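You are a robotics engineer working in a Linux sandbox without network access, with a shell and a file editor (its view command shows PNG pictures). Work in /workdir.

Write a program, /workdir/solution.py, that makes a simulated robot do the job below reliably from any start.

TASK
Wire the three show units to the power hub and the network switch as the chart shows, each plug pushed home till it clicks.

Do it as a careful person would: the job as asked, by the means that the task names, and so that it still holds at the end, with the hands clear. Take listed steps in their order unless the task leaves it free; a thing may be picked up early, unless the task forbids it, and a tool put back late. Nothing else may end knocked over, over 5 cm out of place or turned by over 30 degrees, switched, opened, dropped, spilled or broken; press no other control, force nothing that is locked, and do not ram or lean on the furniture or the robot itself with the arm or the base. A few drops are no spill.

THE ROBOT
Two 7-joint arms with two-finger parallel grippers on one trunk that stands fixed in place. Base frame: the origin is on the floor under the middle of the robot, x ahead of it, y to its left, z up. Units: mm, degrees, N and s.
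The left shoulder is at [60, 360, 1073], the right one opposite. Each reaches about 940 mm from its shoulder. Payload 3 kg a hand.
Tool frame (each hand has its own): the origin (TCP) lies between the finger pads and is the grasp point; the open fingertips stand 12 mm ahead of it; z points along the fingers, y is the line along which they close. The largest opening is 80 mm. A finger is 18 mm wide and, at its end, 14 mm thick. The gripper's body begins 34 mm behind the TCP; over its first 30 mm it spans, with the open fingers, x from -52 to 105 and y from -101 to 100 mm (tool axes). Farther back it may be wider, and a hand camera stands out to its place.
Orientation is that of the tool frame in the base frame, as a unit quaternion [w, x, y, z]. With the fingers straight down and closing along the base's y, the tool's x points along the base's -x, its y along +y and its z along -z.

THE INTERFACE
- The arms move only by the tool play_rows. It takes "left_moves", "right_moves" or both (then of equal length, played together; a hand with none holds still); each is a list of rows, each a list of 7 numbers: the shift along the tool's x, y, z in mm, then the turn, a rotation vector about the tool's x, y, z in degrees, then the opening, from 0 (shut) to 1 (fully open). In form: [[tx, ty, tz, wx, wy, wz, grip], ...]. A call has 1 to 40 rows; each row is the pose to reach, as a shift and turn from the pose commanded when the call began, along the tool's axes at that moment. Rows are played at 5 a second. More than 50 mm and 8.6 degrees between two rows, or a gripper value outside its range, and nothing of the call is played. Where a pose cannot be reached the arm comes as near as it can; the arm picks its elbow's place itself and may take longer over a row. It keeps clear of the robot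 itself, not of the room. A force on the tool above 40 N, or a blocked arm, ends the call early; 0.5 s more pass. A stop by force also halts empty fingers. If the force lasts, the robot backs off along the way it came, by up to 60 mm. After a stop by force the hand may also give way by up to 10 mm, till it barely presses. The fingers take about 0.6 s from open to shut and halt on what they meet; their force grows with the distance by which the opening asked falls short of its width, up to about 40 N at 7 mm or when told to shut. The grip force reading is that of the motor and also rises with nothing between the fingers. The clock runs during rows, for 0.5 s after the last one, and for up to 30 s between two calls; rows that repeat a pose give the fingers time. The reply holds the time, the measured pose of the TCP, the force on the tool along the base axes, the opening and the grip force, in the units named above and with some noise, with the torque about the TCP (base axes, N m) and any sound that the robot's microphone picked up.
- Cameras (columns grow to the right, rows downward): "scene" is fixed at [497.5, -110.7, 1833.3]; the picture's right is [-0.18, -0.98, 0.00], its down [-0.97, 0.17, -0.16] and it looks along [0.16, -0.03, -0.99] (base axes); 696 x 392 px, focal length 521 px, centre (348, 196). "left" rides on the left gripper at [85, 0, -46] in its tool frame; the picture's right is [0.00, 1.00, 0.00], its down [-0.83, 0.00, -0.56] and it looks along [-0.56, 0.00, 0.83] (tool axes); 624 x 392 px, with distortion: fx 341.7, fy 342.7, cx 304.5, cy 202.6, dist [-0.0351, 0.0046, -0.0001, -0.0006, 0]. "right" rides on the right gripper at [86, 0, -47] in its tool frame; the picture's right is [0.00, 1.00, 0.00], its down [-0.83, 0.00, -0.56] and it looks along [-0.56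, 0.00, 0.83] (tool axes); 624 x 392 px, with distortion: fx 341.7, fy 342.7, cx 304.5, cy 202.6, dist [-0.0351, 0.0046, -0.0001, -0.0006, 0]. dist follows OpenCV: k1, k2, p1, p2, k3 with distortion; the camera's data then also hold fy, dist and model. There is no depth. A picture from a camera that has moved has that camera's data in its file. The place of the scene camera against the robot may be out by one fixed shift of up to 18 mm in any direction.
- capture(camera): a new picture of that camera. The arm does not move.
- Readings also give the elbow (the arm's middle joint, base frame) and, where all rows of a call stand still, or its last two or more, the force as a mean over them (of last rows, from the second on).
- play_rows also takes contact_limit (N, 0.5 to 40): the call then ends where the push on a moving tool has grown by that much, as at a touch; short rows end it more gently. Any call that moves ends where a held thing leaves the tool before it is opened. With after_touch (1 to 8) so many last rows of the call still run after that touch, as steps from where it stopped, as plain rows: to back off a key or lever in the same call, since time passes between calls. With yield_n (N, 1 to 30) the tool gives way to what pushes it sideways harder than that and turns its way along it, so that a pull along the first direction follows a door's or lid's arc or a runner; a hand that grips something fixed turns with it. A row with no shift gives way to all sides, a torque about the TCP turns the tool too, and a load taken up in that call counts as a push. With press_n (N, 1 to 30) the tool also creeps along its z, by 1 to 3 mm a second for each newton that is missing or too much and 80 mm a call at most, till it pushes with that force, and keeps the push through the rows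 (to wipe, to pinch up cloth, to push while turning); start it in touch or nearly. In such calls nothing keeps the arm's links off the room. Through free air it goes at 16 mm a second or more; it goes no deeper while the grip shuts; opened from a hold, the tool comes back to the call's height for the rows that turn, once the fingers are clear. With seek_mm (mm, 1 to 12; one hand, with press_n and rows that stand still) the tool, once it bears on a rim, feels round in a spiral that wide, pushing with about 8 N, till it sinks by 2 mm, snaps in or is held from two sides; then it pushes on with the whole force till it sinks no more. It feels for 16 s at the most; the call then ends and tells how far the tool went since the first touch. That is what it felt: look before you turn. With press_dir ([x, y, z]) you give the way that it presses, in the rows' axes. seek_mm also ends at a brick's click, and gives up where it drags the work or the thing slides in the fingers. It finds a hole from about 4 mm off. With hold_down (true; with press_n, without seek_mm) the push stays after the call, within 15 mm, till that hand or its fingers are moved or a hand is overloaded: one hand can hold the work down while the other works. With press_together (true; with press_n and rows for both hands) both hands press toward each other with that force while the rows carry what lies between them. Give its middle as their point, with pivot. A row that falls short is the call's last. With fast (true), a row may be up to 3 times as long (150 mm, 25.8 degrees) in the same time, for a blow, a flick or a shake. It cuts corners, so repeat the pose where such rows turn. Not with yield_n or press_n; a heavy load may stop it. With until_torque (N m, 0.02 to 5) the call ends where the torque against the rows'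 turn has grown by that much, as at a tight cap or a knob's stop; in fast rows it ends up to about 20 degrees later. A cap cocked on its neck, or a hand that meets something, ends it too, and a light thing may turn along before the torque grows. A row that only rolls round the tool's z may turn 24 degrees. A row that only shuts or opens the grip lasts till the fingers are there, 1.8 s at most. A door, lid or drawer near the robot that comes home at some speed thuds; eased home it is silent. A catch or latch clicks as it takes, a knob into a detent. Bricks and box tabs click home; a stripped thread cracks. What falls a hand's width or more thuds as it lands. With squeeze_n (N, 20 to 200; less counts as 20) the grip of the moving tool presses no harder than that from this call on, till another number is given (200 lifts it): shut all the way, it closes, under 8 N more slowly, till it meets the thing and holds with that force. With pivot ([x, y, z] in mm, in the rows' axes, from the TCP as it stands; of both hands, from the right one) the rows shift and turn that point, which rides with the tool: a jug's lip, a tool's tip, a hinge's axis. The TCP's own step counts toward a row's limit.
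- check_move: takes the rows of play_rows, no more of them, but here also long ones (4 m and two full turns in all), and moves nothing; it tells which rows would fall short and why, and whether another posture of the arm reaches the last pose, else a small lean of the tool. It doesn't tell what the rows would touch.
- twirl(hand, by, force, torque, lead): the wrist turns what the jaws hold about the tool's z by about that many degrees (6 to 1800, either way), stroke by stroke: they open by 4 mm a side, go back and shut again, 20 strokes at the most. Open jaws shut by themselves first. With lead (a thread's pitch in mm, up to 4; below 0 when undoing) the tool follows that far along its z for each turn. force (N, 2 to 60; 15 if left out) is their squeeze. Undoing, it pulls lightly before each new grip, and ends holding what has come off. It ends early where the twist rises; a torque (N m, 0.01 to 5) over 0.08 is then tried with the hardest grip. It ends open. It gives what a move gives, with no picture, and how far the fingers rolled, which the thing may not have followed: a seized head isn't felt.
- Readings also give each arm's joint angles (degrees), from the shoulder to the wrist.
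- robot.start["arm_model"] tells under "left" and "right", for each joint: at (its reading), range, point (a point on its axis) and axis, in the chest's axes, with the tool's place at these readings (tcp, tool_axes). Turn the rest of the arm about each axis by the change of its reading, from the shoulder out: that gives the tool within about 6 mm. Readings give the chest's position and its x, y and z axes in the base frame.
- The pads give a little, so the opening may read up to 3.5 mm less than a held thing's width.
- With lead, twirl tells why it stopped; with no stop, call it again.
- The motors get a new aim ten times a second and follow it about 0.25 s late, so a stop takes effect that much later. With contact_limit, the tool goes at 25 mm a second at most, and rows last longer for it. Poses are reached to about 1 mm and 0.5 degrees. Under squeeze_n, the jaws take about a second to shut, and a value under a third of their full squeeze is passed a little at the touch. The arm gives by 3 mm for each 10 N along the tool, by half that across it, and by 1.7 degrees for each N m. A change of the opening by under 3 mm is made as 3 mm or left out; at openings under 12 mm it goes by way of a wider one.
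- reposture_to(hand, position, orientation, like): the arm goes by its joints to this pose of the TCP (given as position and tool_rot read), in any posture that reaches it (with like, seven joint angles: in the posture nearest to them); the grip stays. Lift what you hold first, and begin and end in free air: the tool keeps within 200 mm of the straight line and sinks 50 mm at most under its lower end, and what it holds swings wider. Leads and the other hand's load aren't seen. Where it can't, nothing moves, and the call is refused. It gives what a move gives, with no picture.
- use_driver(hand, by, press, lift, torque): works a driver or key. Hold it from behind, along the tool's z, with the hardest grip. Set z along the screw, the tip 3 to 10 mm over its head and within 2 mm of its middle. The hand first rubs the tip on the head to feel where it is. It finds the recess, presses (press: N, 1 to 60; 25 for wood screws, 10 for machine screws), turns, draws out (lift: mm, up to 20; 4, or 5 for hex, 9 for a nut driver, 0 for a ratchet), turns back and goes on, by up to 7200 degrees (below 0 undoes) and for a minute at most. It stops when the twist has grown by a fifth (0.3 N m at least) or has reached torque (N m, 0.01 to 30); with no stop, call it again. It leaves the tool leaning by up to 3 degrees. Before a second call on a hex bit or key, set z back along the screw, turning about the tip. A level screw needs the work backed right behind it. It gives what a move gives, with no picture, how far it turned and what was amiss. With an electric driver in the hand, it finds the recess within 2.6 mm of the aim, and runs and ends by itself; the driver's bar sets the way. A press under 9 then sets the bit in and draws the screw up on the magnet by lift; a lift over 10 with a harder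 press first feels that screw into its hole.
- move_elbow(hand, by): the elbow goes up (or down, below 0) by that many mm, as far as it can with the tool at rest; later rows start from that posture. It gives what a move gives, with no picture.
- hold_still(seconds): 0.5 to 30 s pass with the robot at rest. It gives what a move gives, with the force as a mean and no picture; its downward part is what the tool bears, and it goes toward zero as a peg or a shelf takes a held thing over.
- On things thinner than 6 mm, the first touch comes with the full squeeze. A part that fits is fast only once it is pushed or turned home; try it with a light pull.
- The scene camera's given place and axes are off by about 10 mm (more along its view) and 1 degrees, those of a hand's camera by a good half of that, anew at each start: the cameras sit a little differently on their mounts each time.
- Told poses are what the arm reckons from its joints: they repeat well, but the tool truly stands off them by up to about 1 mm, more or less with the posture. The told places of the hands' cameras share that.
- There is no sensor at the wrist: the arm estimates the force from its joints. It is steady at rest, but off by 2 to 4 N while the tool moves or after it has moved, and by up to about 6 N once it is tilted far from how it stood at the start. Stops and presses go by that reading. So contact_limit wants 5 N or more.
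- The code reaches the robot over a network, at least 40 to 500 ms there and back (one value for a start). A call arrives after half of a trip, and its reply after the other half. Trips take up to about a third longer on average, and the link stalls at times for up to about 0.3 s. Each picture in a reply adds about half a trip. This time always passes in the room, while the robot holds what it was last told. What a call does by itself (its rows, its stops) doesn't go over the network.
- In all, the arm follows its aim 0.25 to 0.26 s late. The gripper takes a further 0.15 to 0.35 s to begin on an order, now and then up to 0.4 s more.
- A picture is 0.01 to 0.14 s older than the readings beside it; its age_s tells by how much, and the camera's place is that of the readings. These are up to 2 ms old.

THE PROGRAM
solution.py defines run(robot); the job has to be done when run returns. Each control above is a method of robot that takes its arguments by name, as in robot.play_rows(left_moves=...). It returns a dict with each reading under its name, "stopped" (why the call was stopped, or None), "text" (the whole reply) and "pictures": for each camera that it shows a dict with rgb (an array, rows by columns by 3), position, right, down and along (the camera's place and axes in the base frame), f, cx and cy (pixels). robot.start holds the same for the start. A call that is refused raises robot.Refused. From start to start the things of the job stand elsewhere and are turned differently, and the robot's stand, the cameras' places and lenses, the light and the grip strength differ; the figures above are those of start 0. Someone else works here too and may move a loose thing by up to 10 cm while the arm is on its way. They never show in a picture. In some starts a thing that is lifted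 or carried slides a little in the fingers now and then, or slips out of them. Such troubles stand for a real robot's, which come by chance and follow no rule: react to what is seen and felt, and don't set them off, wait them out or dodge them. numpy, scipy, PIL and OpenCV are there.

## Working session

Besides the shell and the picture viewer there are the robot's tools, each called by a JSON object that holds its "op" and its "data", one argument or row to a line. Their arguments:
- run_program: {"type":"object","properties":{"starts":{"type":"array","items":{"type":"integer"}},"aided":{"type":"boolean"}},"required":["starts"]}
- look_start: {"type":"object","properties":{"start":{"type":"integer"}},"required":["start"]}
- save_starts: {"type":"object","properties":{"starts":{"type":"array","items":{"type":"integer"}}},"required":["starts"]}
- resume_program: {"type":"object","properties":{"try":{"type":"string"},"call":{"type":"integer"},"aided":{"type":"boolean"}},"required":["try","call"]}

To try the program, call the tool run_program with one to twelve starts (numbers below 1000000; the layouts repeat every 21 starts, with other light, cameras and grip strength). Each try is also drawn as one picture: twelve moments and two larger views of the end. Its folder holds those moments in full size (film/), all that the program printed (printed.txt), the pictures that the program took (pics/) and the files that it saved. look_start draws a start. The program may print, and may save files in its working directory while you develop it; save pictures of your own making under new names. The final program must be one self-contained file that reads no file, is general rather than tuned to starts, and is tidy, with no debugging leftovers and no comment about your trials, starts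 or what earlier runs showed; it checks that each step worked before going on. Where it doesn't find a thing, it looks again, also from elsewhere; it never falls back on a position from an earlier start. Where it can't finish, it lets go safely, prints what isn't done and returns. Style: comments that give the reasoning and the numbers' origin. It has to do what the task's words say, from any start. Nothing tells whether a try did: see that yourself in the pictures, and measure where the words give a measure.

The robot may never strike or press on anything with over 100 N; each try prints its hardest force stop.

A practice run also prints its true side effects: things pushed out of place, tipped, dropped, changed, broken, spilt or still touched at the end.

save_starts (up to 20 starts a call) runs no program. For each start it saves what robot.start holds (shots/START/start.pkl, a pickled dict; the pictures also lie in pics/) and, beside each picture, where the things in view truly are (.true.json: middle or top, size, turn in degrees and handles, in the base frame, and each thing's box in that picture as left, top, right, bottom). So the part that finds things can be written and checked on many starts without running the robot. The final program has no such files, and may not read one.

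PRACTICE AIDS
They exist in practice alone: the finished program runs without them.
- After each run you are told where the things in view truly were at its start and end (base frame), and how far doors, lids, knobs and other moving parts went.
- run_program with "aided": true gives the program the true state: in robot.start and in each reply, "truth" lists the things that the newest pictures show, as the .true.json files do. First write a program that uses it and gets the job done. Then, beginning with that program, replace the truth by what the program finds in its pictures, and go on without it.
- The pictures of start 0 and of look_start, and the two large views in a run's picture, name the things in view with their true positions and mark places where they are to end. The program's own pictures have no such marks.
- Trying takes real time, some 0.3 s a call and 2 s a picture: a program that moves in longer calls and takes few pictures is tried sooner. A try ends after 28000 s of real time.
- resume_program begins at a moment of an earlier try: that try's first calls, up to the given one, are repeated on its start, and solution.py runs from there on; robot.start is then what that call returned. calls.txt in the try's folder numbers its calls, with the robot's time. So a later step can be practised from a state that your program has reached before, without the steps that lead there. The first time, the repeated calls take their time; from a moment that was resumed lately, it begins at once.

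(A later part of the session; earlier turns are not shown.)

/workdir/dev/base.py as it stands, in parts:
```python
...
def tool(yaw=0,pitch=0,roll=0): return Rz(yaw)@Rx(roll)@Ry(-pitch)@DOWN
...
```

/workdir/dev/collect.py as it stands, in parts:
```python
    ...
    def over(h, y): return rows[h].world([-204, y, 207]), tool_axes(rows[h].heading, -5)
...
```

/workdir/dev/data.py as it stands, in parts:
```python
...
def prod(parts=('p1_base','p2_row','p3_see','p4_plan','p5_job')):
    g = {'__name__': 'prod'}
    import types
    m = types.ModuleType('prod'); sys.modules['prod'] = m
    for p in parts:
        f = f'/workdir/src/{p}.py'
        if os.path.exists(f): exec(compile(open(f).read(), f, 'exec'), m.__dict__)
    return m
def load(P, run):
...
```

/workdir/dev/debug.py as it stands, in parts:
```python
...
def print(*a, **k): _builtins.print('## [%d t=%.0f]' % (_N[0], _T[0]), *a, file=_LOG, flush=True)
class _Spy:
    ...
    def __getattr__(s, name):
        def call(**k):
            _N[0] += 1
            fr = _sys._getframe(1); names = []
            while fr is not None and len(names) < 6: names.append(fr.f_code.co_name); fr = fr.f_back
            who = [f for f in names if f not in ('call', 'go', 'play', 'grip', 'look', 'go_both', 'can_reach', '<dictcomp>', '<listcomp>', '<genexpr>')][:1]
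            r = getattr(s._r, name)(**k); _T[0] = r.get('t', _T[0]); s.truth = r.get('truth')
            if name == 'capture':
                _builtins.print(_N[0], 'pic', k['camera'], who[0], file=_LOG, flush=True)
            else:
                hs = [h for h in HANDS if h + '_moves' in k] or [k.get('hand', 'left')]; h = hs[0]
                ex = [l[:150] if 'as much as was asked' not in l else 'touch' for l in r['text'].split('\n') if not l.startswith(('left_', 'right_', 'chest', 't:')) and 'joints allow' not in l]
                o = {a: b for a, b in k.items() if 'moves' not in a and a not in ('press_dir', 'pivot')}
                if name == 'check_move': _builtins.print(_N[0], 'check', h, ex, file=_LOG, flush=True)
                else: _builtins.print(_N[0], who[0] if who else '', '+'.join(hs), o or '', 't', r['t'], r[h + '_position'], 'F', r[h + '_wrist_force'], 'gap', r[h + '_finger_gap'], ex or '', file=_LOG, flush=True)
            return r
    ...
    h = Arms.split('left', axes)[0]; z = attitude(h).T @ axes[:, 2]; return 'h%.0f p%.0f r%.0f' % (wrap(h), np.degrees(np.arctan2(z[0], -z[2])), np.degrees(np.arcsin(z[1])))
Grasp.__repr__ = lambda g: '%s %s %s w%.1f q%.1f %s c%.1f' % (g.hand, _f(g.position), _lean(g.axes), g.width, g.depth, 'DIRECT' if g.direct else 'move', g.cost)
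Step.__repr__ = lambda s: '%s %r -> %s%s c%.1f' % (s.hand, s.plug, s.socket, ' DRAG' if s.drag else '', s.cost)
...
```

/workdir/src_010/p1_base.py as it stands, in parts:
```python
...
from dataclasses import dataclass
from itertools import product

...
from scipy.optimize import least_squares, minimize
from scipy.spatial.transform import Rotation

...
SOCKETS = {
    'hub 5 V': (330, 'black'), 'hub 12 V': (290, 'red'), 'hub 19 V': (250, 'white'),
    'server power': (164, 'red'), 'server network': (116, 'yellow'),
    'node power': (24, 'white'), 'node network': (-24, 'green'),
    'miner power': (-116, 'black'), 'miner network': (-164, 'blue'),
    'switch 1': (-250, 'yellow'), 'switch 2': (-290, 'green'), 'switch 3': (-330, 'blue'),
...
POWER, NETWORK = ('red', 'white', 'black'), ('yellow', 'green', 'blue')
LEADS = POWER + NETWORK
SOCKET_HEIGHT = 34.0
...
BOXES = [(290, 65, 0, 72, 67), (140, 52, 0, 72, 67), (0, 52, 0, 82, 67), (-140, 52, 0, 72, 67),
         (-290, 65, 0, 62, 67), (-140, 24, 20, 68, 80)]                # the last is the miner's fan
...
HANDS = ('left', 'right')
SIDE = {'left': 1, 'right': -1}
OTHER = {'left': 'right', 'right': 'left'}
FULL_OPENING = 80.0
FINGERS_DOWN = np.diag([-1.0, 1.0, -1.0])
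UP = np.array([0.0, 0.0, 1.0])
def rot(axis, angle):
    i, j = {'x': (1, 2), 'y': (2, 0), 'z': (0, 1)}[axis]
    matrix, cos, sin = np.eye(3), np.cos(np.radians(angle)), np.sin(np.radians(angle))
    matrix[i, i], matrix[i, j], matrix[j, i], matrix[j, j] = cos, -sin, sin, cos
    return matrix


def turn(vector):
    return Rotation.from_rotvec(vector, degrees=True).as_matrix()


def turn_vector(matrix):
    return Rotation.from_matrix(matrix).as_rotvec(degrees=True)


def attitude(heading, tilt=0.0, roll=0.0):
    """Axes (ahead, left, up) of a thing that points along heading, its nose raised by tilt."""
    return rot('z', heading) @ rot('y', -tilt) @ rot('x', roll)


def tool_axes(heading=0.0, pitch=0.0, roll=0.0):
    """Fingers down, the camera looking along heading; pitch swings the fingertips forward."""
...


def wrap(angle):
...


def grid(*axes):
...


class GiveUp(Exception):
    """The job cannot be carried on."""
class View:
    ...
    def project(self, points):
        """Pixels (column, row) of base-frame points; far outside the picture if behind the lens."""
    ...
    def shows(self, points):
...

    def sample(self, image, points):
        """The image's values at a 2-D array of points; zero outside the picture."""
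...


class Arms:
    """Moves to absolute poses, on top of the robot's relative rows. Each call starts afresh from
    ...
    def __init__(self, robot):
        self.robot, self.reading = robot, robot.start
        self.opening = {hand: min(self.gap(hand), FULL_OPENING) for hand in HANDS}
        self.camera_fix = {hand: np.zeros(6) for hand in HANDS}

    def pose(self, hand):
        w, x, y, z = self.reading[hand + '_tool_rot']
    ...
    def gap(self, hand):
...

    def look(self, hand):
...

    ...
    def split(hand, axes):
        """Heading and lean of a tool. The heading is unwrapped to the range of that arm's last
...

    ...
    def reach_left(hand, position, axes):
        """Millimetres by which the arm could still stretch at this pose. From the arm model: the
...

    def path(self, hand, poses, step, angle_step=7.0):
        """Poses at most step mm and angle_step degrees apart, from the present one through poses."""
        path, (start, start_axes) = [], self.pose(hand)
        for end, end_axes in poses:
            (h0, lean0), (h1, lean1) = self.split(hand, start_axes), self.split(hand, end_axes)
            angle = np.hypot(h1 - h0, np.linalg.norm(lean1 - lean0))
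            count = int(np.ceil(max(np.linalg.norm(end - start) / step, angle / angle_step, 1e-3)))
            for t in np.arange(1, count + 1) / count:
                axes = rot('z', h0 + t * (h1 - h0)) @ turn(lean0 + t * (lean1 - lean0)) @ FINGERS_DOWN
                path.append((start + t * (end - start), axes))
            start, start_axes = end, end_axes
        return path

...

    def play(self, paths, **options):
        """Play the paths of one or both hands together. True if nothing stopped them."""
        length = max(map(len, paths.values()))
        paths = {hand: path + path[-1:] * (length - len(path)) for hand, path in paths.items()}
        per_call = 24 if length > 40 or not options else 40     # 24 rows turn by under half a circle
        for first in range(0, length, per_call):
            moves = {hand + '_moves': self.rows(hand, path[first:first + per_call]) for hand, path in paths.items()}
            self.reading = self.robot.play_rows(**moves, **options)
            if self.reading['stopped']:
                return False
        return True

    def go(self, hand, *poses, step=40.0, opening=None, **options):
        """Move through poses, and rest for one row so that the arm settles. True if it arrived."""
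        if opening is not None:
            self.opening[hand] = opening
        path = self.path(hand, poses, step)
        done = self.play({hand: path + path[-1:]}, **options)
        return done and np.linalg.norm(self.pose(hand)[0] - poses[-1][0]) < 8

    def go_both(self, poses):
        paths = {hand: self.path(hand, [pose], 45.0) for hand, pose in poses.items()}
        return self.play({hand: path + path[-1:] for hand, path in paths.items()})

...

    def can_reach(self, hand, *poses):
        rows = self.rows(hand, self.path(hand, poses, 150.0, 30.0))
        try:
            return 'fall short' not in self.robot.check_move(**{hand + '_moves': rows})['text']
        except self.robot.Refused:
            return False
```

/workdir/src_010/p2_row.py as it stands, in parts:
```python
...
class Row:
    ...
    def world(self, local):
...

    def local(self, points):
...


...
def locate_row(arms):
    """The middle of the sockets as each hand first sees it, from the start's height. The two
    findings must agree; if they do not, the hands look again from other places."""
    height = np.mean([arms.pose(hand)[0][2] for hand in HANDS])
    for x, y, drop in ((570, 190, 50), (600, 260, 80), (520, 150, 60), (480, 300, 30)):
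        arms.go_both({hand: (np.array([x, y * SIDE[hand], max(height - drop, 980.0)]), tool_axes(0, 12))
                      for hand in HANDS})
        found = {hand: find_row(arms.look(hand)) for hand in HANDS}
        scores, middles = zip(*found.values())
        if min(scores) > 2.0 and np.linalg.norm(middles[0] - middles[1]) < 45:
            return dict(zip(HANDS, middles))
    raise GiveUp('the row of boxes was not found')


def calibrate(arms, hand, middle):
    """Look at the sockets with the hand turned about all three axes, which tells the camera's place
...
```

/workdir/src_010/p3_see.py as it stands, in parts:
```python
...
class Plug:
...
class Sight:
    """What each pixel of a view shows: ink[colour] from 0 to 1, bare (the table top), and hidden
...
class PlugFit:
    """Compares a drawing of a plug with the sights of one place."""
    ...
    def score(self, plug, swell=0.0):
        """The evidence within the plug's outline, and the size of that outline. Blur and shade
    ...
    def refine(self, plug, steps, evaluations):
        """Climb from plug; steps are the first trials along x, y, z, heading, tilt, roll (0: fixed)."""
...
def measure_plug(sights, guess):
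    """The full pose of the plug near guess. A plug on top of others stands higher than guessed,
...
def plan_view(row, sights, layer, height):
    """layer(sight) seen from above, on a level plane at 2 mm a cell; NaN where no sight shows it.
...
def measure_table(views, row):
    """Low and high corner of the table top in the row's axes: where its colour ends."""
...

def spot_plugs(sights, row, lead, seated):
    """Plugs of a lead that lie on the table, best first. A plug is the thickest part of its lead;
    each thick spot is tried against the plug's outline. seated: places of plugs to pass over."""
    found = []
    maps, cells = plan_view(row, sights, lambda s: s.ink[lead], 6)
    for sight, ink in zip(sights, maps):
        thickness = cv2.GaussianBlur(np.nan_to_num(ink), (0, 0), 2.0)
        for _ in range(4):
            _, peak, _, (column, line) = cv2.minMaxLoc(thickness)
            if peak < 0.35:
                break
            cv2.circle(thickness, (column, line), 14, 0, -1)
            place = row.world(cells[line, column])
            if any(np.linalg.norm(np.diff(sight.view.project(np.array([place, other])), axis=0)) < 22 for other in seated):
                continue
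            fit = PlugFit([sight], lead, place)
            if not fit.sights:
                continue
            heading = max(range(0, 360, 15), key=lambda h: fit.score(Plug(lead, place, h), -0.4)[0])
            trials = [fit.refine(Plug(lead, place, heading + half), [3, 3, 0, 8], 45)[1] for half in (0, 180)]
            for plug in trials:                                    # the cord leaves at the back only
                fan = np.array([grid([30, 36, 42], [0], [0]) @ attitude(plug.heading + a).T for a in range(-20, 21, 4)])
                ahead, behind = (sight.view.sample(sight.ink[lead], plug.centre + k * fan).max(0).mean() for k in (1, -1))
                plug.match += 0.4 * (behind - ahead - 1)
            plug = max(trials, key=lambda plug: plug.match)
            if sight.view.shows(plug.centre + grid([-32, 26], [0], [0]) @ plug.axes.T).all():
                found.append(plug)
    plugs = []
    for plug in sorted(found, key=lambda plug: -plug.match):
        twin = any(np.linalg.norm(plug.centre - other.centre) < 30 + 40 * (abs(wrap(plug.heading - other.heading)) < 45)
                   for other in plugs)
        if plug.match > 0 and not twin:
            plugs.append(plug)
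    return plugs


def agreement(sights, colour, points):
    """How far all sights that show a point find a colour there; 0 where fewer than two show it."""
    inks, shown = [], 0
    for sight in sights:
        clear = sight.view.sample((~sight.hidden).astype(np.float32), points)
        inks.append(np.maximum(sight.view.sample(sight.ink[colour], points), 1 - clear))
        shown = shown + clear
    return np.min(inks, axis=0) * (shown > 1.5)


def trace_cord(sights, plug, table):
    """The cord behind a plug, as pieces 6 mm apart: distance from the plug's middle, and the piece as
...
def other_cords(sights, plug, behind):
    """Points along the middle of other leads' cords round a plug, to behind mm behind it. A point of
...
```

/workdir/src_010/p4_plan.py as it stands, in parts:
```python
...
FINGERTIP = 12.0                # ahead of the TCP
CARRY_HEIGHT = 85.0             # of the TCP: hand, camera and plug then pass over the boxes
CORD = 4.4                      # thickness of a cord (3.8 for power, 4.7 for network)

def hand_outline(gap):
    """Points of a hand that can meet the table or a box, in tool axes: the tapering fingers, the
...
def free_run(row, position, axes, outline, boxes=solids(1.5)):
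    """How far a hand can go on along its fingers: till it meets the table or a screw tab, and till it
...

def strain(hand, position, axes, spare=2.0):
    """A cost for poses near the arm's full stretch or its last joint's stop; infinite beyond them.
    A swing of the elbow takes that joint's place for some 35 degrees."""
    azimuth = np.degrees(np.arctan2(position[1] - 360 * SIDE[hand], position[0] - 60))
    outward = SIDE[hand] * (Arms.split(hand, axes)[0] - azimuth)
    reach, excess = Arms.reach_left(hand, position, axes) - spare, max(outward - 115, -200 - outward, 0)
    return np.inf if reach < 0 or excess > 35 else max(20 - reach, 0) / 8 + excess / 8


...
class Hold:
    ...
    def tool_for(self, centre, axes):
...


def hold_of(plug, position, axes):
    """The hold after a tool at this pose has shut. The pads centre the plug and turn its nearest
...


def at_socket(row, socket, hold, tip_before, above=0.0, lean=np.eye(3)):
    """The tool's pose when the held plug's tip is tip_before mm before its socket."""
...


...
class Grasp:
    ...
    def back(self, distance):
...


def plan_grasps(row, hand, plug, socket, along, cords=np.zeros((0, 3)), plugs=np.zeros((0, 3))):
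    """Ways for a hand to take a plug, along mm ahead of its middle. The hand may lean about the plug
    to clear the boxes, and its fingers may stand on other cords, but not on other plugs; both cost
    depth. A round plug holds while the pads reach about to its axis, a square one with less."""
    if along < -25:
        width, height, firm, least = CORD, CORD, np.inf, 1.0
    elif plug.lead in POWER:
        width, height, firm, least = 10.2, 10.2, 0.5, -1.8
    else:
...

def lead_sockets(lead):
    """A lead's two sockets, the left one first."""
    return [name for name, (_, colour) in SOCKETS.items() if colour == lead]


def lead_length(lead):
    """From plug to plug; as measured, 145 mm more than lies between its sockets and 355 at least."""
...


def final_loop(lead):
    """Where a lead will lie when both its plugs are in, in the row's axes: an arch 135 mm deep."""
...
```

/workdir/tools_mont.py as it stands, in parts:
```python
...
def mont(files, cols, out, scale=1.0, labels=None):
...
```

```bash
cd /workdir && python3 - <<'E'
def sub(path, old, new, count=1):
    s=open(path).read(); assert old in s, (path, old[:60]); open(path,'w').write(s.replace(old,new,count))
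def cut(path, start, end, new):
    s=open(path).read(); a=s.index(start); b=s.index(end,a) if end else len(s); open(path,'w').write(s[:a]+new+s[b:])

p='src/p1_base.py'
sub(p,"from itertools import product","from itertools import combinations, product")
sub(p,"from scipy.spatial.transform","from scipy.spatial import cKDTree\nfrom scipy.spatial.transform")
sub(p,"""        self.camera_fix = {hand: np.zeros(6) for hand in HANDS}
""","""        self.camera_fix = {hand: np.zeros(6) for hand in HANDS}
        self.clicks = 0
""")
sub(p,"angle_step=7.0","angle_step=6.5")
cut(p,"    def play(self, paths","    def go(self",'''    def send(self, control, **arguments):
        """One call that moves. True unless it was stopped or refused."""
        try:
            self.reading = getattr(self.robot, control)(**arguments)
        except self.robot.Refused:
            return False
        self.clicks += any(line.startswith('heard') and 'snap' in line for line in self.reading['text'].splitlines())
        return not self.reading['stopped']

    def play(self, paths, **options):
        """Play the paths of one or both hands together. True if nothing stopped them."""
        length = max(map(len, paths.values()))
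        paths = {hand: path + path[-1:] * (length - len(path)) for hand, path in paths.items()}
        per_call = 26                                           # so many rows turn by under half a circle
        for first in range(0, length, per_call):
            moves = {hand + '_moves': self.rows(hand, path[first:first + per_call]) for hand, path in paths.items()}
            if not self.send('play_rows', **moves, **options):
                return False
        return True

    def is_at(self, hand, pose, tolerance=8.0):
        position, axes = self.pose(hand)
        return max(np.linalg.norm(position - pose[0]), np.linalg.norm(turn_vector(axes.T @ pose[1]))) < tolerance

''')
sub(p,"""        done = self.play({hand: path + path[-1:]}, **options)
        return done and np.linalg.norm(self.pose(hand)[0] - poses[-1][0]) < 8
""","""        return self.play({hand: path + path[-1:]}, **options) and self.is_at(hand, poses[-1])
""")
cut(p,"    def go_both(self","    def can_reach",'''    def travel(self, poses):
        """Take empty hands, opened, to poses high over the table. An arm that a joint's stop holds
        back is brought there in the posture it had at the start."""
        self.opening.update(dict.fromkeys(poses, FULL_OPENING))
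        paths = {hand: self.path(hand, [pose], 47.0) for hand, pose in poses.items()}
        self.play({hand: path + path[-1:] for hand, path in paths.items()})
        for hand, (position, axes) in poses.items():
            if not self.is_at(hand, (position, axes), 20.0):
                self.send('reposture_to', hand=hand, position=position.tolist(), like=self.robot.start[hand + '_joint angles'],
                          orientation=np.roll(Rotation.from_matrix(axes).as_quat(), 1).tolist())

    def grip(self, hand, opening, back=0.0):
        """Set the fingers' opening, after drawing back along them. Any load is taken off first, or
        the fingers would scrape; the arm gives by 0.3 mm a newton along them and half that across."""
        force = self.pose(hand)[1].T @ self.reading[hand + '_wrist_force']
        shift = np.sign(force) * np.maximum(abs(force) - 4, 0) * [0.15, 0.15, 0.3] - [0, 0, back]
        rows = [[*shift.tolist(), 0, 0, 0, gap / FULL_OPENING] for gap in (self.opening[hand], opening, opening)]
        self.opening[hand] = opening
        self.send('play_rows', **{hand + '_moves': rows})

''')
sub('src/p2_row.py',"""        arms.go_both({hand: (np.array([x, y * SIDE[hand], max(height - drop, 980.0)]), tool_axes(0, 12))
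                      for hand in HANDS})""","""        arms.travel({hand: (np.array([x, y * SIDE[hand], max(height - drop, 980.0)]), tool_axes(0, 12))
                     for hand in HANDS})""")

p='src/p3_see.py'
cut(p,"def spot_plugs","def agreement",'''def spot_plugs(sights, row, lead, seated):
    """Plugs of a lead that lie on the table, best first. A plug is the thickest part of its lead;
    each thick spot is tried against the plug's outline. seated: places of plugs to pass over."""
    found = []
    maps, cells = plan_view(row, sights, lambda s: s.ink[lead], 6)
    for sight, ink in zip(sights, maps):
        thickness = cv2.GaussianBlur(np.nan_to_num(ink), (0, 0), 2.0)
        for _ in range(5):
            _, peak, _, (column, line) = cv2.minMaxLoc(thickness)
            if peak < 0.35:
                break
            cv2.circle(thickness, (column, line), 14, 0, -1)
            plug = fit_flat(sight, lead, row.world(cells[line, column]))
            if plug and all(np.linalg.norm(sight.view.project(plug.centre) - sight.view.project(other)) > 25 for other in seated):
                found.append(plug)
    plugs = []
    for plug in sorted(found, key=lambda plug: -plug.match):
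        twin = any(np.linalg.norm(plug.centre - other.centre) < 30 + 40 * (abs(wrap(plug.heading - other.heading)) < 45)
                   for other in plugs)
        if plug.match > 0 and not twin:
            plugs.append(plug)
    return plugs


def fit_flat(sight, lead, place):
    """The best plug lying flat near place, from a single sight; None unless it is seen whole."""
    fit = PlugFit([sight], lead, place)
    if not fit.sights:
        return None
    heading = max(range(0, 360, 15), key=lambda h: fit.score(Plug(lead, place, h), -0.4)[0])
    trials = [fit.refine(Plug(lead, place, heading + half), [3, 3, 0, 8], 45)[1] for half in (0, 180)]
    for plug in trials:                                            # the cord leaves at the back only
        fan = np.array([grid([30, 36, 42], [0], [0]) @ attitude(plug.heading + a).T for a in range(-20, 21, 4)])
        ahead, behind = (sight.view.sample(sight.ink[lead], plug.centre + k * fan).max(0).mean() for k in (1, -1))
        plug.match += 0.4 * (behind - ahead - 1)
    plug = max(trials, key=lambda plug: plug.match)
    return plug if sight.view.shows(plug.centre + grid([-32, 26], [0], [0]) @ plug.axes.T).all() else None


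def crossing_leads(sight, lead):
    """The leads that lie across a lead: each of them fills a short break in its colour."""
    count, labels, stats, _ = cv2.connectedComponentsWithStats((sight.ink[lead] * ~sight.hidden > 0.5).astype(np.uint8))
    pieces = [np.argwhere(labels == label) for label in range(1, count) if stats[label, 2:4].max() > 30]
    found = set()
    for one, other in combinations(pieces, 2):
        gaps, nearest = cKDTree(other).query(one)
        end = np.argmin(gaps)
        bridge = tuple(np.linspace(one[end], other[nearest[end]], 9)[2:-2].round().astype(int).T)
        share, colour = max((sight.ink[colour][bridge].mean(), colour) for colour in LEADS if colour != lead)
        if gaps[end] < 35 and share > 0.4:
            found.add(colour)
    return found


''')

p='src/p4_plan.py'
cut(p,"def plan_grasps","def lead_sockets",'''def plan_grasps(row, hand, plug, socket, along, cords=NOTHING, plugs=NOTHING):
    """Ways for a hand to take a plug, along mm ahead of its middle. The hand may lean about the plug
    to clear the boxes, and its fingers may stand on other cords, but not on other plugs; both cost
    depth. A round plug holds while the pads reach to its axis, a square one with less."""
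    if along < -25:
        width, height, firm, least, rolls = CORD, CORD, np.inf, 1.0, (0, 4, 8)
    elif plug.lead in POWER:
        width, height, firm, least, rolls = 10.2, 10.2, 0.6, 0.3, (0, 4, 8, 11)
    else:
        width, height = (11.5, 14.0) if plug.quarters % 2 else (14.0, 11.5)
        firm, least, rolls = -1.0, -3.0, (0, 4, 8, 11, 14, 16)
    outline, point, grasps = hand_outline(width), plug.centre + along * plug.axes[:, 0], []
    pressed = cords * [1, 1, 0] + (row.table + CORD) * UP
    for pitch, side in product((10, 16, 22, 4, 0, -8, -16), (1, -1)):
        for roll in side * np.array(rolls)[side < 0:]:
            slant = np.radians(abs(roll - plug.roll + 90 * plug.quarters)) if width > 11 else 0.0
            axes = attitude(plug.heading, plug.tilt, roll) @ rot('y', -pitch) @ FINGERS_DOWN
            level = point - FINGERTIP * axes[:, 2]                  # the fingertips at the plug's axis
            opening = max(width * np.cos(slant) + height * np.sin(slant) + 6.5, 13.0)
            depth, box_run = free_run(row, level, axes, outline)
            unhindered = min(depth, 5.0)
            depth = min(unhindered, run_onto(np.concatenate([pressed, plugs]), level, axes, opening))
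            x, y, _ = ((cords - level) @ axes).T                    # a raised cord would be caught, too
            caught = np.sum((abs(x) < 10) & (abs(y) < opening / 2) & (cords[:, 2] > max(row.table + 6.5, point[2]))) > 3
            if depth < least or box_run < depth + 1 or slant > 0.5 or caught:
                continue
            position = level + depth * axes[:, 2]
            cost = (strain(hand, position, axes) + 0.5 * max(3.5 - depth, 0) + 0.04 * abs(pitch - 10)
                    + 0.04 * abs(roll) + 0.04 * abs(along + 3))
            home = np.inf
            if depth >= firm and -8 < along < -2 and pitch > 0 and not plug.quarters:
                home = strain(hand, *at_socket(row, socket, hold_of(plug, position, axes), -10), spare=8)
            if cost < np.inf:
                grasps.append(Grasp(hand, plug, position, axes, width, opening, depth, home < np.inf, cost + min(home, 10)))
            if depth == unhindered:                                 # leaning further gains nothing
                break
    return grasps


def plan_rakes(row, hand, plug, pieces, plugs):
    """Ways to set the shut fingers down between a lead and the boxes, near its plug, to draw it away
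    from them. The hand faces the boxes, and its lean lets the fingertips get close to them. Where
    there is no room behind the lead, they bear on its top, which moves it less far."""
    half = 5.1 if plug.lead in POWER else 7.0
    points = [(4, plug.centre - 4 * plug.axes[:, 0], half)] + [(distance, piece.centre, CORD / 2) for distance, piece in pieces]
    outline, rakes = hand_outline(0), []
    for (distance, point, half), pitch, short in product(points, (15, 19), (0, 3, 6, 9, 12)):
        axes = tool_axes(row.heading, pitch)
        slant = abs(row.axes[:, 1] @ plug.axes[:, 1] / (row.axes[:, 1] @ plug.axes[:, 0] + 1e-9))
        edge = point + (half + 2 + min(14 * slant, 14) - short) * row.axes[:, 0]
        edge[2] = row.table + 1 if short < 3 else point[2] + half - 1
        position = edge - axes @ [9, 0, FINGERTIP]
        table_run, box_run = free_run(row, position, axes, outline)
        cost = strain(hand, position, axes) + distance / 25 + short + (pitch - 15) / 8
        if min(box_run, table_run + 2, run_onto(plugs, position, axes, 8)) > 0 and cost < np.inf:
            rakes.append(Grasp(hand, plug, position, axes, 0.0, 0.0, -short, False, cost))
    return rakes


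''')
sub(p,'''def strain(hand''','''def run_onto(tops, position, axes, opening):
    """How far the fingertips can go on till they stand on one of these points."""
    x, y, z = ((tops - position) @ axes).T
    return z[(abs(x) < 10.5) & (abs(y) < opening / 2 + 15.5)].min(initial=99) - FINGERTIP


def strain(hand''')
sub(p,"CORD = 4.4 ","NOTHING = np.zeros((0, 3))\nCORD = 4.4 ")
E
cat > src/p5_job.py <<'E'

# -------------------------------------------------------------------------------- doing the job
MAX_STEPS = 30                  # twelve plugs, and room for moving and turning them


@dataclass
class Step:
    """A plug to take with a hand. far: the lead's other plug, if it is known. drag: that plug
    cannot be taken where it lies, and is to be drawn out by this one."""
    cost: float
    hand: str
    plug: Plug
    socket: str
    far: np.ndarray
    drag: bool = False


class Job:
    def __init__(self, robot):
        self.arms = Arms(robot)
        self.rows, self.table, self.sights, self.loose = {}, None, [], {}
        self.seated = set()
        self.tried = []                     # the lead of each step that plugged nothing in
        self.missed = []                    # plugs that could not be taken as they lay

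    # ---- looking
    def over_table(self, hand, outward, before=204.0, above=207.0, pitch=-5.0):
        """From this pose the camera takes in the table from its front edge to the boxes."""
        row = self.rows[hand]
        return row.world([-before, outward * SIDE[hand], above]), tool_axes(row.heading, pitch)

    def park(self, hand):
        if not self.arms.is_at(hand, self.over_table(hand, 425), 20.0):
            self.arms.travel({hand: self.over_table(hand, 425)})

    def find_sockets(self):
        middles = locate_row(self.arms)
        for hand in HANDS:
            self.arms.travel({OTHER[hand]: (middles[hand] + [-240, -440 * SIDE[hand], 200], tool_axes())})
            self.rows[hand] = calibrate(self.arms, hand, middles[hand])

    def picture_table(self, **pose):
        """Four sights of the table; the hand that is nearer the middle looks there first."""
        views, inner = [], min(HANDS, key=lambda h: abs(self.rows[h].local(self.arms.pose(h)[0])[1]))
        for hand in (inner, OTHER[inner]):
            self.arms.travel({hand: self.over_table(hand, 140, **pose), OTHER[hand]: self.over_table(OTHER[hand], 425, **pose)})
            views += [self.arms.look(each) for each in HANDS]
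        if self.table is None:
            self.table = measure_table(views, self.rows['left'])
        return [Sight(view, self.rows[view.hand], self.table) for view in views]

    def seated_plug(self, hand, socket):
        """A plug that is home: the front of its body is flush with the box."""
        row, lead = self.rows[hand], SOCKETS[socket][1]
        return Plug(lead, row.sockets[socket] - (12.5 if lead in POWER else 10.5) * row.axes[:, 0], row.heading)

    def open_sockets(self, lead):
        return [name for name in lead_sockets(lead) if name not in self.seated]

    def survey(self):
        """Find the loose plugs of the unfinished leads. While one is not seen clearly, the table is
        looked at from another place."""
        self.sights = []
        for pose in ({}, dict(before=150.0, above=170.0, pitch=4.0)):
            self.sights += self.picture_table(**pose)
            self.loose, clear = {}, True
            for lead in filter(self.open_sockets, LEADS):
                seated = [self.seated_plug('left', name).centre for name in lead_sockets(lead) if name in self.seated]
                self.loose[lead] = spot_plugs(self.sights, self.rows['left'], lead, seated)[:2 - len(seated)]
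                clear &= sum(plug.match > 0.25 for plug in self.loose[lead]) == 2 - len(seated)
            if clear:
                break

    def look_closely(self, hand, centre, heading, stands):
        """Sights of a place from stands: ahead of it, to its left, above it, and the hand's pitch."""
        row, sights = self.rows[hand], []
        places = centre + np.array(stands)[:, :3] @ attitude(heading).T
        # Kept before the faces, the camera sees past the boxes and the hand stays off the chart.
        places[:2] -= max(row.local(places[:2])[:, 0].max() + 15, 0) * row.axes[:, 0]
        places -= np.outer(np.maximum(row.local(places)[:, 0] + 15, 0), row.axes[:, 0])
        for place, (*_, pitch) in zip(places, stands):
            axes = tool_axes(heading, pitch)
            outward = (place - [60, 360 * SIDE[hand], 0]) * [1, 1, 0]
            lean = turn(3 * np.cross(outward, UP) / np.linalg.norm(outward))
            for _ in range(8):                          # leaning away from the shoulder adds reach
                if self.arms.reach_left(hand, place, axes) < 15:
                    axes = lean @ axes
            self.arms.go(hand, (place, axes), step=48, opening=FULL_OPENING)
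            sights.append(Sight(self.arms.look(hand), row, self.table))
        return sights

    def inspect(self):
        """Look down on each box's plugs along the row. Only those seen in place stay seated."""
        for offset, half_width, *_ in BOXES[:5]:
            hand = nearer_hand(self.rows['left'].world([0, offset, 0]))
            row = self.rows[hand]
            self.park(OTHER[hand])
            sights = self.look_closely(hand, row.world([-25, offset, SOCKET_HEIGHT]), row.heading - 90 * SIDE[hand],
                                       [(0, 0, 100, 0), (50, 0, 100, -8)])
            for name in [name for name in self.seated if abs(SOCKETS[name][0] - offset) < half_width]:
                home = self.seated_plug(hand, name)
                plug = PlugFit(sights, home.lead, home.centre).refine(home, [1, 1, 1], 60)[1]
                print('inspected', name, plug.centre - home.centre, round(plug.match, 2))
                if plug.match < -5:
                    self.seated.remove(name)

    def clearance(self, lead):
        """For each cell of the table: the distance to other leads, boxes and edges; and the cells."""
        def other_leads(sight):
            own = cv2.dilate(sight.ink[lead], np.ones((13, 13)))
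            return np.max([ink for colour, ink in sight.ink.items() if colour != lead], axis=0) * (1 - own) * ~sight.hidden

        taken, cells = plan_view(self.rows['left'], self.sights, other_leads, 3)
        shown, _ = plan_view(self.rows['left'], self.sights, lambda sight: ~sight.hidden, 3)
        free = (np.nan_to_num(taken).max(0) < 0.5) & (np.nan_to_num(shown).max(0) > 0.5)
        return 2 * cv2.distanceTransform(free.astype(np.uint8), cv2.DIST_L2, 5), cells

    def lying_on(self, lead):
        """The unfinished leads that lie across a lead."""
        return {other for sight in self.sights for other in crossing_leads(sight, lead) if other in self.loose}

    # ---- choosing
    def misses(self, plug):
        return sum(other.lead == plug.lead and np.linalg.norm(other.centre - plug.centre) < 15 for other in self.missed)

    def best_hand(self, plug, socket):
        """Cost and hand of the best grasp, as far as the survey tells; the cost is infinite if none."""
        hands = [hand for hand in HANDS if plug.centre[1] * SIDE[hand] > -180]
        for along in (-3, 8):
            options = [(grasp.cost, hand) for hand in hands for grasp in plan_grasps(self.rows[hand], hand, plug, socket, along)]
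            if options:
                return min(options)
        return np.inf, nearer_hand(plug.centre)

    def next_for(self, lead):
        """The step that a lead needs. Of two plugs the harder goes first, while the lead is still free;
        if only one can be taken, the other is drawn out by it."""
        row, sockets = self.rows['left'], self.open_sockets(lead)
        ends = sorted(self.loose[lead], key=lambda plug: -row.local(plug.centre)[1])
        if len(ends) < len(sockets) and ends[0].axes[:, 0] @ row.axes[:, 1] < 0:
            sockets = sockets[1:]                       # a plug that points right is the right end
        fixed = [row.sockets[name] for name in lead_sockets(lead) if name in self.seated]
        steps = [Step(*self.best_hand(plug, socket), plug, socket, (fixed + [end.centre for end in ends if end is not plug] + [None])[0])
                 for plug, socket in zip(ends, sockets)]
        easy = [step for step in steps if step.cost < np.inf and self.misses(step.plug) < 3]
        if not easy:
            return min(steps, key=lambda step: (self.misses(step.plug), row.local(step.plug.centre)[0]))
        step = max(easy, key=lambda step: step.cost)
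        step.drag = len(easy) < 2 and not fixed
        return step

    def choose(self):
        """The next step. A lead that is begun is finished first. Else that lead is taken which lies on
        top, nearest the boxes and clear of others, and whose arch will cover the fewest plugs. A lead
        that keeps giving trouble has to wait."""
        row, steps = self.rows['left'], []
        for lead, ends in self.loose.items():
            if not ends:
                continue
            step, begun = self.next_for(lead), len(self.open_sockets(lead)) == 1
            room, cells = self.clearance(lead)
            crowding = sum(max(24 - room.flat[np.argmin(np.linalg.norm(cells - row.local(plug.centre), axis=-1))], 0) for plug in ends)
            covered = sum(np.linalg.norm(final_loop(lead) - row.local(plug.centre)[:2], axis=1).min() < 28
                          for other, plugs in self.loose.items() if other != lead for plug in plugs)
            above = self.lying_on(lead)
            step.cost = (-30 * begun - 3 * (self.tried[-1:] == [lead]) + 5 * max(self.tried.count(lead) - 2, 0)
                         + (8 + 8 * step.drag) * len(above) + crowding / 10 + 1.5 * covered + 20 * (step.far is None)
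                         + 30 * (step.plug.match < 0.25) - max(row.local(plug.centre)[0] for plug in ends) / 15)
            if above: print('under', lead, above)
            steps.append(step)
        return min(steps, key=lambda step: step.cost, default=None)

    def find_grasp(self, step, sights):
        """How to get at a measured plug: by its body, else by its cord, else with a rake of the shut
        fingers. Each miss at the same place puts the next of these ways first."""
        hand, row, plug, socket = step.hand, self.rows[step.hand], step.plug, step.socket
        others = [other for ends in self.loose.values() for other in ends
                  if other.lead != plug.lead or np.linalg.norm(other.centre - plug.centre) > 60]
        others += [self.seated_plug(hand, name) for name in self.seated]
        tops = np.concatenate([NOTHING] + [other.centre + grid(np.arange(-18, 22, 3), [-4, 0, 4], [5]) @ other.axes.T for other in others])
        further = []

        def cord_sights():
            if not further:
                further.extend(self.look_closely(hand, plug.centre, plug.heading, [(-75, 55, 100, 12), (-75, -55, 100, 12)]))
            return sights + further

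        def by_body():
            cords = other_cords(sights, plug, 40)
            return [grasp for along in (-3, -7, 4, 10, -13) for grasp in plan_grasps(row, hand, plug, socket, along, cords, tops)]

        def by_cord():
            cords, grasps = other_cords(cord_sights(), plug, 135), []
            for distance, piece in trace_cord(cord_sights(), plug, row.table)[1::2]:
                piece.centre = piece.centre + distance * piece.axes[:, 0]
                grasps += plan_grasps(row, hand, piece, socket, -distance, cords, tops)
            return grasps

        def by_rake():
            return plan_rakes(row, hand, plug, trace_cord(cord_sights(), plug, row.table)[1::2], tops)

        ways = [by_body, by_cord, by_rake]
        for way in np.roll(ways, -self.misses(plug)):
            for grasp in sorted(way(), key=lambda grasp: grasp.cost)[:8]:
                if self.arms.can_reach(hand, grasp.back(60), grasp.back(0)):
                    return grasp
        return None

    def clear_spots(self, step, hold, taut_from=None):
        """Costs and tool poses for laying the plug where it will be easy to take, best first: away from
        boxes, edges and other leads, not far off, in line with its cord and within the cord's reach."""
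        row, plug = self.rows[step.hand], step.plug
        room, cells = self.clearance(plug.lead)
        places, room = row.world(cells[::3, ::3].reshape(-1, 3) * [1, 1, 0]) + 6 * UP, room[::3, ::3].ravel()
        before, aside = -row.local(places)[:, 0], abs(row.local(places)[:, 1])
        anchor, span = (plug.centre - 220 * plug.axes[:, 0], 220) if taut_from is None else (taut_from, lead_length(plug.lead) - 20)
        costs = (np.linalg.norm(places - plug.centre, axis=1) / 30 + np.maximum(36 - room, 0) / 2
                 + abs(np.linalg.norm(places - anchor, axis=1) - span) / 25 + np.maximum(120 - before, 0) / 4
                 + np.maximum(before + self.table[0, 0] + 70, 0) / 4 + np.maximum(aside - self.table[1, 1] + 60, 0) / 4)
        if len(self.open_sockets(plug.lead)) == 1:
            costs += np.maximum(np.linalg.norm(places - step.far, axis=1) - lead_length(plug.lead) + 40, 0)
        inserters = [hand for hand in HANDS if strain(hand, row.sockets[step.socket] - [15, 0, -8], tool_axes(0, 16), 8) < np.inf]
        spots, usable = [], np.flatnonzero((room > 4) & (before > 70) & (before < -self.table[0, 0] - 35))
        for i in usable[np.argsort(costs[usable])[:900:3]]:
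            heading = np.degrees(np.arctan2(*(places[i] - anchor)[1::-1]))
            pose = hold.tool_for(places[i], attitude(heading, 0, 90 * plug.quarters))
            if free_run(row, *pose, hand_outline(24))[1] > 2 and row.local(pose[0])[0] > self.table[0, 0] + 20:
                later = min([strain(hand, places[i], tool_axes(heading, 10)) for hand in inserters] + [9])
                spots.append((costs[i] + 2 * strain(step.hand, *pose) + 2 * later, pose))
        return sorted((spot for spot in spots if spot[0] < np.inf), key=lambda spot: spot[0])

    # ---- handling
    def holds(self, grasp):
        """The gap reads up to 2 mm under a plug's width; a second cord in the grip adds 3 or more."""
        return -2.8 < self.arms.gap(grasp.hand) - grasp.width < 1.2

    def withdraw(self, hand):
        position, axes = self.arms.pose(hand)
        position = position - 30 * axes[:, 2]
        self.arms.go(hand, (position, axes), (position + max(self.rows[hand].table + 110 - position[2], 0) * UP, axes), step=20)

    def let_go(self, hand, opening=24.0):
        self.arms.grip(hand, opening)
        self.withdraw(hand)

    def touch_down(self, grasp):
        """Go down to a grasp, the last of the way slowly and ready for a touch. The table's height is
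        known to 2 mm, so a shallow grasp goes on by that much. Returns how far the hand fell short."""
        arms, hand = self.arms, grasp.hand
        arms.go(hand, grasp.back(60), grasp.back(40), opening=grasp.opening)
        arms.go(hand, grasp.back(22), step=8)
        arms.go(hand, grasp.back(-np.clip(4 - grasp.depth, 0, 2)), step=2.5, contact_limit=8)
        return (grasp.position - arms.pose(hand)[0]) @ grasp.axes[:, 2]

    def pick(self, grasp):
        """Take the plug and lift it. Returns its hold, or None with the hand empty and clear."""
        arms, hand, row = self.arms, grasp.hand, self.rows[grasp.hand]
        if self.touch_down(grasp) < 5:
            arms.grip(hand, 0.0, back=0.4)
            hold = hold_of(grasp.plug, *arms.pose(hand))
            if self.holds(grasp):
                # A plug that sticks in the mouth of a socket has to come out straight.
                sticks = row.local(grasp.plug.centre + grasp.plug.tip * grasp.plug.axes[:, 0])[::2] > [0, 25]
                clear = grasp.position - 20 * row.axes[:, 0] if sticks.all() else grasp.back(30)[0]
                lifted = (clear - 15 * grasp.axes[:, 2]) * [1, 1, 0] + (row.table + CARRY_HEIGHT) * UP
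                arms.go(hand, (clear, grasp.axes), (lifted, tool_axes(grasp.plug.heading, 10)), step=15, contact_limit=16)
                if self.holds(grasp):
                    return hold
        self.let_go(hand, grasp.opening)
        return None

    def rake(self, grasp):
        """Draw the lead toward the robot till the fingers can take it upright, 110 mm before the boxes.
        Behind the lead they keep just off the table; on top of it they press a little."""
        arms, hand, row = self.arms, grasp.hand, self.rows[grasp.hand]
        behind = self.touch_down(grasp) < 3.5 and grasp.depth == 0
        position, axes = arms.pose(hand)
        position = position + (1.0 if behind else -1.0) * UP
        stroke = max(row.local(position)[0] + 92, 35)
        arms.go(hand, (position, axes), (position - stroke * row.axes[:, 0], axes), step=4, contact_limit=14)
        self.withdraw(hand)

    def lay_down(self, hand, pose):
        """Lower the plug till it is just above the table or meets something, and let go."""
        position, axes = pose
        position = position + min(free_run(self.rows[hand], position, axes, hand_outline(22))[0], 0) * axes[:, 2]
        self.arms.go(hand, (position + 55 * UP, axes), step=20, contact_limit=14)
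        position = self.arms.pose(hand)[0] * [1, 1, 0] + position[2] * UP
        self.arms.go(hand, (position + 22 * UP, axes), step=15)
        self.arms.go(hand, (position + 3 * UP, axes), step=2.5, contact_limit=7)
        self.let_go(hand)

    def turn_over(self, hand, plug, spots):
        """Roll a network plug by 65 degrees, well past its balance at 40 to 50, and let it slide off the
        finger onto its next face; the stiff cord turns the far plug along. If the arm cannot lean the
        short way to clip up, it goes the long way round. False if it can do neither."""
        row, options = self.rows[hand], []
        for (cost, (position, upright)), swing, way in product(spots[:60:10], (0, 20, -20, 40, -40), (1, -1)):
            upright = rot('z', swing) @ upright
            axes = turn(65 * way * attitude(Arms.split(hand, upright)[0])[:, 0]) @ upright
            height = row.table + 14 - (hand_outline(50) @ axes.T)[:, 2].min()       # the rail clears other plugs
            position = position * [1, 1, 0] + height * UP
            long_way = way * plug.roll > 0 and abs(plug.quarters) == 1
            if row.local(position - 207 * axes[:, 2])[0] < -30:                     # the wrist stays off the boxes
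                poses = [(position + 10 * UP, upright), (position + 10 * UP, axes), (position, axes),
                         (position - 35 * axes[:, 2], axes), (position - 35 * axes[:, 2] + 40 * UP, upright)]
                options.append((cost + abs(swing) / 12 + 12 * long_way + 0.5 * (way * plug.roll > 0), poses))
        for _, poses in sorted(options, key=lambda option: option[0]):
            if self.arms.can_reach(hand, *poses):
                self.arms.go(hand, *poses[:3], step=15, contact_limit=18)
                self.arms.grip(hand, 50.0)
                self.arms.go(hand, *poses[3:], step=15)
                return True
        return False

    def draw_out(self, step, hold):
        """Pull the lead till its far plug lies some 130 mm before the boxes; returns that place. The hand
        goes toward the robot, and to the side by what a long lead needs beyond that. If the far plug was
        not seen, the lead is lifted over the table's middle instead, which draws it in from any side."""
        row, plug, length = self.rows[step.hand], step.plug, lead_length(step.plug.lead)
        side = np.sign(plug.axes[:, 0] @ row.axes[:, 1])
        if step.far is None:
            far = np.array([-160, row.local(plug.centre)[1] - 200 * side, 6])
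            reach = [0, 100 * side, length - 40]
        else:
            far = np.array([-130, row.local(step.far)[1] + 50 * side, 6])
            reach = [-200, side * np.sqrt((length - 15) ** 2 - 200 ** 2 - 170 ** 2), 170]
        axes = attitude(row.heading + side * 100, 0, 90 * plug.quarters)
        self.arms.go(step.hand, hold.tool_for(row.world(far + reach), axes), step=20, contact_limit=14)
        return row.world(far)

    def push_home(self, grasp, hold, socket):
        """Bring the plug to its socket and push till it clicks; 27 N is more than the stiffer network
        plugs take. The robot feels for the hole itself. A plug that sticks in it is rocked a little."""
        arms, hand, row = self.arms, grasp.hand, self.rows[grasp.hand]
        clicks = arms.clicks
        arrived = arms.go(hand, at_socket(row, socket, hold, 25, 40), at_socket(row, socket, hold, 12), step=20, contact_limit=14)
        if arrived and self.holds(grasp):
            arms.go(hand, at_socket(row, socket, hold, 1.5), step=4, contact_limit=10)
            push = dict(press_n=27, press_dir=(arms.pose(hand)[1].T @ row.axes[:, 0]).tolist())
            arms.play({hand: [arms.pose(hand)] * 5}, seek_mm=5, **push)
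            if arms.clicks == clicks and self.holds(grasp):
                before = (at_socket(row, socket, hold, 0)[0] - arms.pose(hand)[0]) @ row.axes[:, 0]
                leans = [np.eye(3)] * 4 + [turn([0, 4 * np.cos(a), 2 * np.sin(a)]) for a in np.linspace(0, 4 * np.pi, 16)]
                arms.play({hand: [at_socket(row, socket, hold, before, lean=lean) for lean in leans + [np.eye(3)] * 4]}, **push)
            if arms.clicks > clicks:
                return True
        position, axes = arms.pose(hand)
        position = position - 25 * row.axes[:, 0]
        arms.go(hand, (position, axes), (position + 40 * UP, axes), step=10)
        return False

    def carry_out(self, step):
        """One step. True if it left a plug seated."""
        hand, seen = step.hand, step.plug
        self.park(OTHER[hand])
        sights = self.look_closely(hand, seen.centre, seen.heading, [(-5, 55, 100, 12), (-5, -55, 100, 12), (55, 0, 85, -18)])
        plug, grasp = measure_plug(sights, seen), None
        print('measured', plug)
        if plug and plug.match > 0.25:
            off = {name: np.linalg.norm(plug.centre - self.seated_plug(hand, name).centre) for name in lead_sockets(plug.lead)}
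            nearest = min(off, key=off.get)
            if off[nearest] < (20 if nearest in self.seated else 2.5):
                self.seated.add(nearest)
            else:
                step.plug = plug
                grasp = self.find_grasp(step, sights)
        print('grasp', grasp)
        if grasp and not grasp.width:
            self.rake(grasp)
        hold = self.pick(grasp) if grasp and grasp.width else None
        if hold is None:
            self.missed.append(seen)
            return False
        self.missed = []
        taut_from = self.draw_out(step, hold) if step.drag else None
        if grasp.direct and self.holds(grasp) and self.push_home(grasp, hold, step.socket):
            self.seated.add(step.socket)
            self.let_go(hand, 22.0)
            return True
        spots = self.clear_spots(step, hold, taut_from) if self.holds(grasp) else []
        if not spots:
            self.lay_down(hand, (grasp.position, grasp.axes)) if self.holds(grasp) else self.let_go(hand)
        elif step.drag or not (plug.quarters and self.turn_over(hand, plug, spots)):
            self.lay_down(hand, spots[0][1])
        return False

    def wire(self):
        self.find_sockets()
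        for _ in range(MAX_STEPS):
            if len(self.seated) == len(SOCKETS):
                self.inspect()
            if len(self.seated) == len(SOCKETS):
                return
            self.survey()
            step = self.choose()
            print('step', step)
            if step is None:
                raise GiveUp('the plugs that are left were not found')
            if not self.carry_out(step):
                self.tried.append(step.plug.lead)


def run(robot):
    job = Job(robot)
    try:
        job.wire()
    except GiveUp as reason:
        print('Stopped:', reason)
    if len(job.rows) == 2:
        job.picture_table()
    print('Not plugged in:', ', '.join(name for name in SOCKETS if name not in job.seated))
E
python3 - <<'E'
s=open('/workdir/src/p4_plan.py').read()
s=s.replace('''def lead_sockets(lead):''','''def nearer_hand(place):
    return 'left' if place[1] > 0 else 'right'


def lead_sockets(lead):''')
open('/workdir/src/p4_plan.py','w').write(s)
s=open('/workdir/dev/debug.py').read()
s=s.replace("'go_both',","'travel', 'send',").replace("len(names) < 6","len(names) < 8")
s=s.replace("g.depth, 'DIRECT' if g.direct else 'move'","g.depth, 'DIRECT' if g.direct else 'move' if g.width else 'rake'")
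open('/workdir/dev/debug.py','w').write(s)
E
cat > dev/t8.py <<'E'
import sys,time; sys.path[:0]=['/workdir','/workdir/dev']
from data import *; from tools_mont import mont
P=prod(); P.print=lambda *a:None
np.set_printoptions(precision=1,suppress=True)
ims=[]
for run in sys.argv[1:]:
    views,rows,_=load(P,run)
    J=P.Job.__new__(P.Job); J.rows=rows; J.seated=set(); J.tried=[]; J.missed=[]
    O=[v for v in views if v.tag=='over' or v.who in ('picture_table','<listcomp>') and abs(v.tool[0][2]-946)<6][:4]; J.table=P.measure_table(O,rows['left']); J.sights=[P.Sight(v,rows[v.hand],J.table) for v in O]
    J.loose={l:P.spot_plugs(J.sights,rows['left'],l,[])[:2] for l in P.LEADS}
    t=time.time(); st=J.choose(); print(run,f'{time.time()-t:.1f}s',st.hand,st.plug.lead,st.plug.centre,st.socket,st.drag, {l[:3]:[o[:3] for o in J.lying_on(l)] for l in P.LEADS if J.lying_on(l)})
    o=[]
    for l,ends in J.loose.items():
        for p,so in zip(sorted(ends,key=lambda p:-p.centre[1]),P.lead_sockets(l)):
            b=J.best_hand(p,so); o.append(f'{l[:3]}:{b[1][0]}{b[0]:.1f}')
    print('   ',' '.join(o))
    xs=np.arange(20,-280,-1.2); ys=np.arange(520,-520,-1.2); cells=P.grid(xs,ys,[3]).reshape(len(xs),len(ys),3); pts=rows['left'].world(cells)
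    best=np.argmin([np.where(v.shows(pts),np.linalg.norm(pts-v.origin,axis=-1),1e5) for v in O],axis=0)
    ims.append(np.choose(best[...,None],[v.sample(v.rgb,pts) for v in O])[...,::-1].copy())
mont(ims,2,'v/a.png',1,sys.argv[1:])
E
./build.sh && python3 dev/t8.py 008_start{0,2,6,8,9,10,17,18} 012_start{3,12,7}
```

```text
008_start0 1.5s left red [663.2 309.  744.4] hub 12 V True {'whi': ['red'], 'bla': ['blu'], 'yel': ['whi'], 'gre': ['yel']}
    red:l0.0 red:rinf whi:l12.2 whi:l2.7 bla:l0.0 bla:r0.4 yel:r1.3 yel:r13.9 gre:rinf gre:r0.4 blu:r0.4 blu:r0.4
008_start2 1.1s right blue [ 695.6 -412.6  744.9] switch 3 True {'bla': ['yel'], 'gre': ['blu']}
    red:l0.0 red:linf whi:l0.0 whi:l0.0 bla:l0.0 bla:r0.2 yel:l0.0 yel:r0.2 gre:l5.0 gre:r14.2 blu:rinf blu:r0.2
008_start6 1.0s right green [ 771.  -410.1  745.2] switch 2 True {'bla': ['blu'], 'yel': ['gre']}
    red:l0.0 red:linf whi:l0.0 whi:l0.0 bla:l0.0 bla:r0.2 yel:l0.4 yel:rinf gre:linf gre:r0.2 blu:r0.2 blu:r0.2
008_start8 0.9s left red [818.8 441.1 744.9] hub 12 V True {'bla': ['gre'], 'gre': ['yel'], 'blu': ['gre']}
    red:l11.8 red:linf whi:l0.0 whi:l0.0 bla:l0.0 bla:r0.1 yel:l0.0 yel:r1.2 gre:r0.1 gre:r3.0 blu:r0.1 blu:r0.1
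008_start9 1.0s left red [766.8 426.4 744.6] hub 12 V True {'whi': ['bla'], 'bla': ['whi', 'gre'], 'blu': ['gre']}
    red:l0.0 red:linf whi:l0.0 whi:l0.0 bla:l2.1 bla:r0.1 yel:l2.8 yel:r0.1 gre:r0.1 gre:r0.1 blu:rinf blu:r0.1
008_start10 1.0s left red [738.7 379.1 744.6] hub 12 V True {}
    red:l0.0 red:linf whi:l0.0 whi:linf bla:l0.0 bla:r0.1 yel:l0.0 yel:r0.1 gre:r3.0 gre:r0.1 blu:r0.1 blu:r0.1
008_start17 1.2s right blue [ 776.6 -431.2  745.6] switch 3 True {}
    red:l0.0 red:l1.5 whi:l0.0 whi:l0.0 bla:l0.0 bla:r0.4 yel:linf yel:rinf gre:r2.0 gre:r0.0 blu:rinf blu:r0.0
008_start18 0.9s left red [757.3 361.8 745.4] hub 12 V True {'yel': ['blu']}
    red:l0.0 red:linf whi:l0.0 whi:l11.5 bla:l0.0 bla:r0.1 yel:l0.0 yel:r0.1 gre:r13.3 gre:r0.1 blu:r0.1 blu:r0.1
012_start3 0.9s left red [749.9 486.7 745. ] hub 12 V True {'bla': ['blu']}
    red:l0.0 red:linf whi:l0.2 whi:l0.0 bla:l0.0 bla:r0.2 yel:l0.0 yel:r0.2 gre:l4.0 gre:r2.5 blu:r0.2 blu:r0.2
012_start12 1.0s left red [765.8 321.4 745.3] hub 12 V True {}
    red:l0.0 red:rinf whi:l0.0 whi:r0.6 bla:l0.0 bla:r0.0 yel:l0.3 yel:r0.0 gre:r0.5 gre:r0.0 blu:r0.0 blu:r0.0
012_start7 1.1s right green [ 815.6 -460.6  745.2] switch 2 True {'whi': ['blu']}
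    red:l0.0 red:linf whi:l0.0 whi:l0.0 bla:l0.0 bla:r0.0 yel:l0.0 yel:r0.0 gre:rinf gre:r0.0 blu:r0.0 blu:r0.0
```

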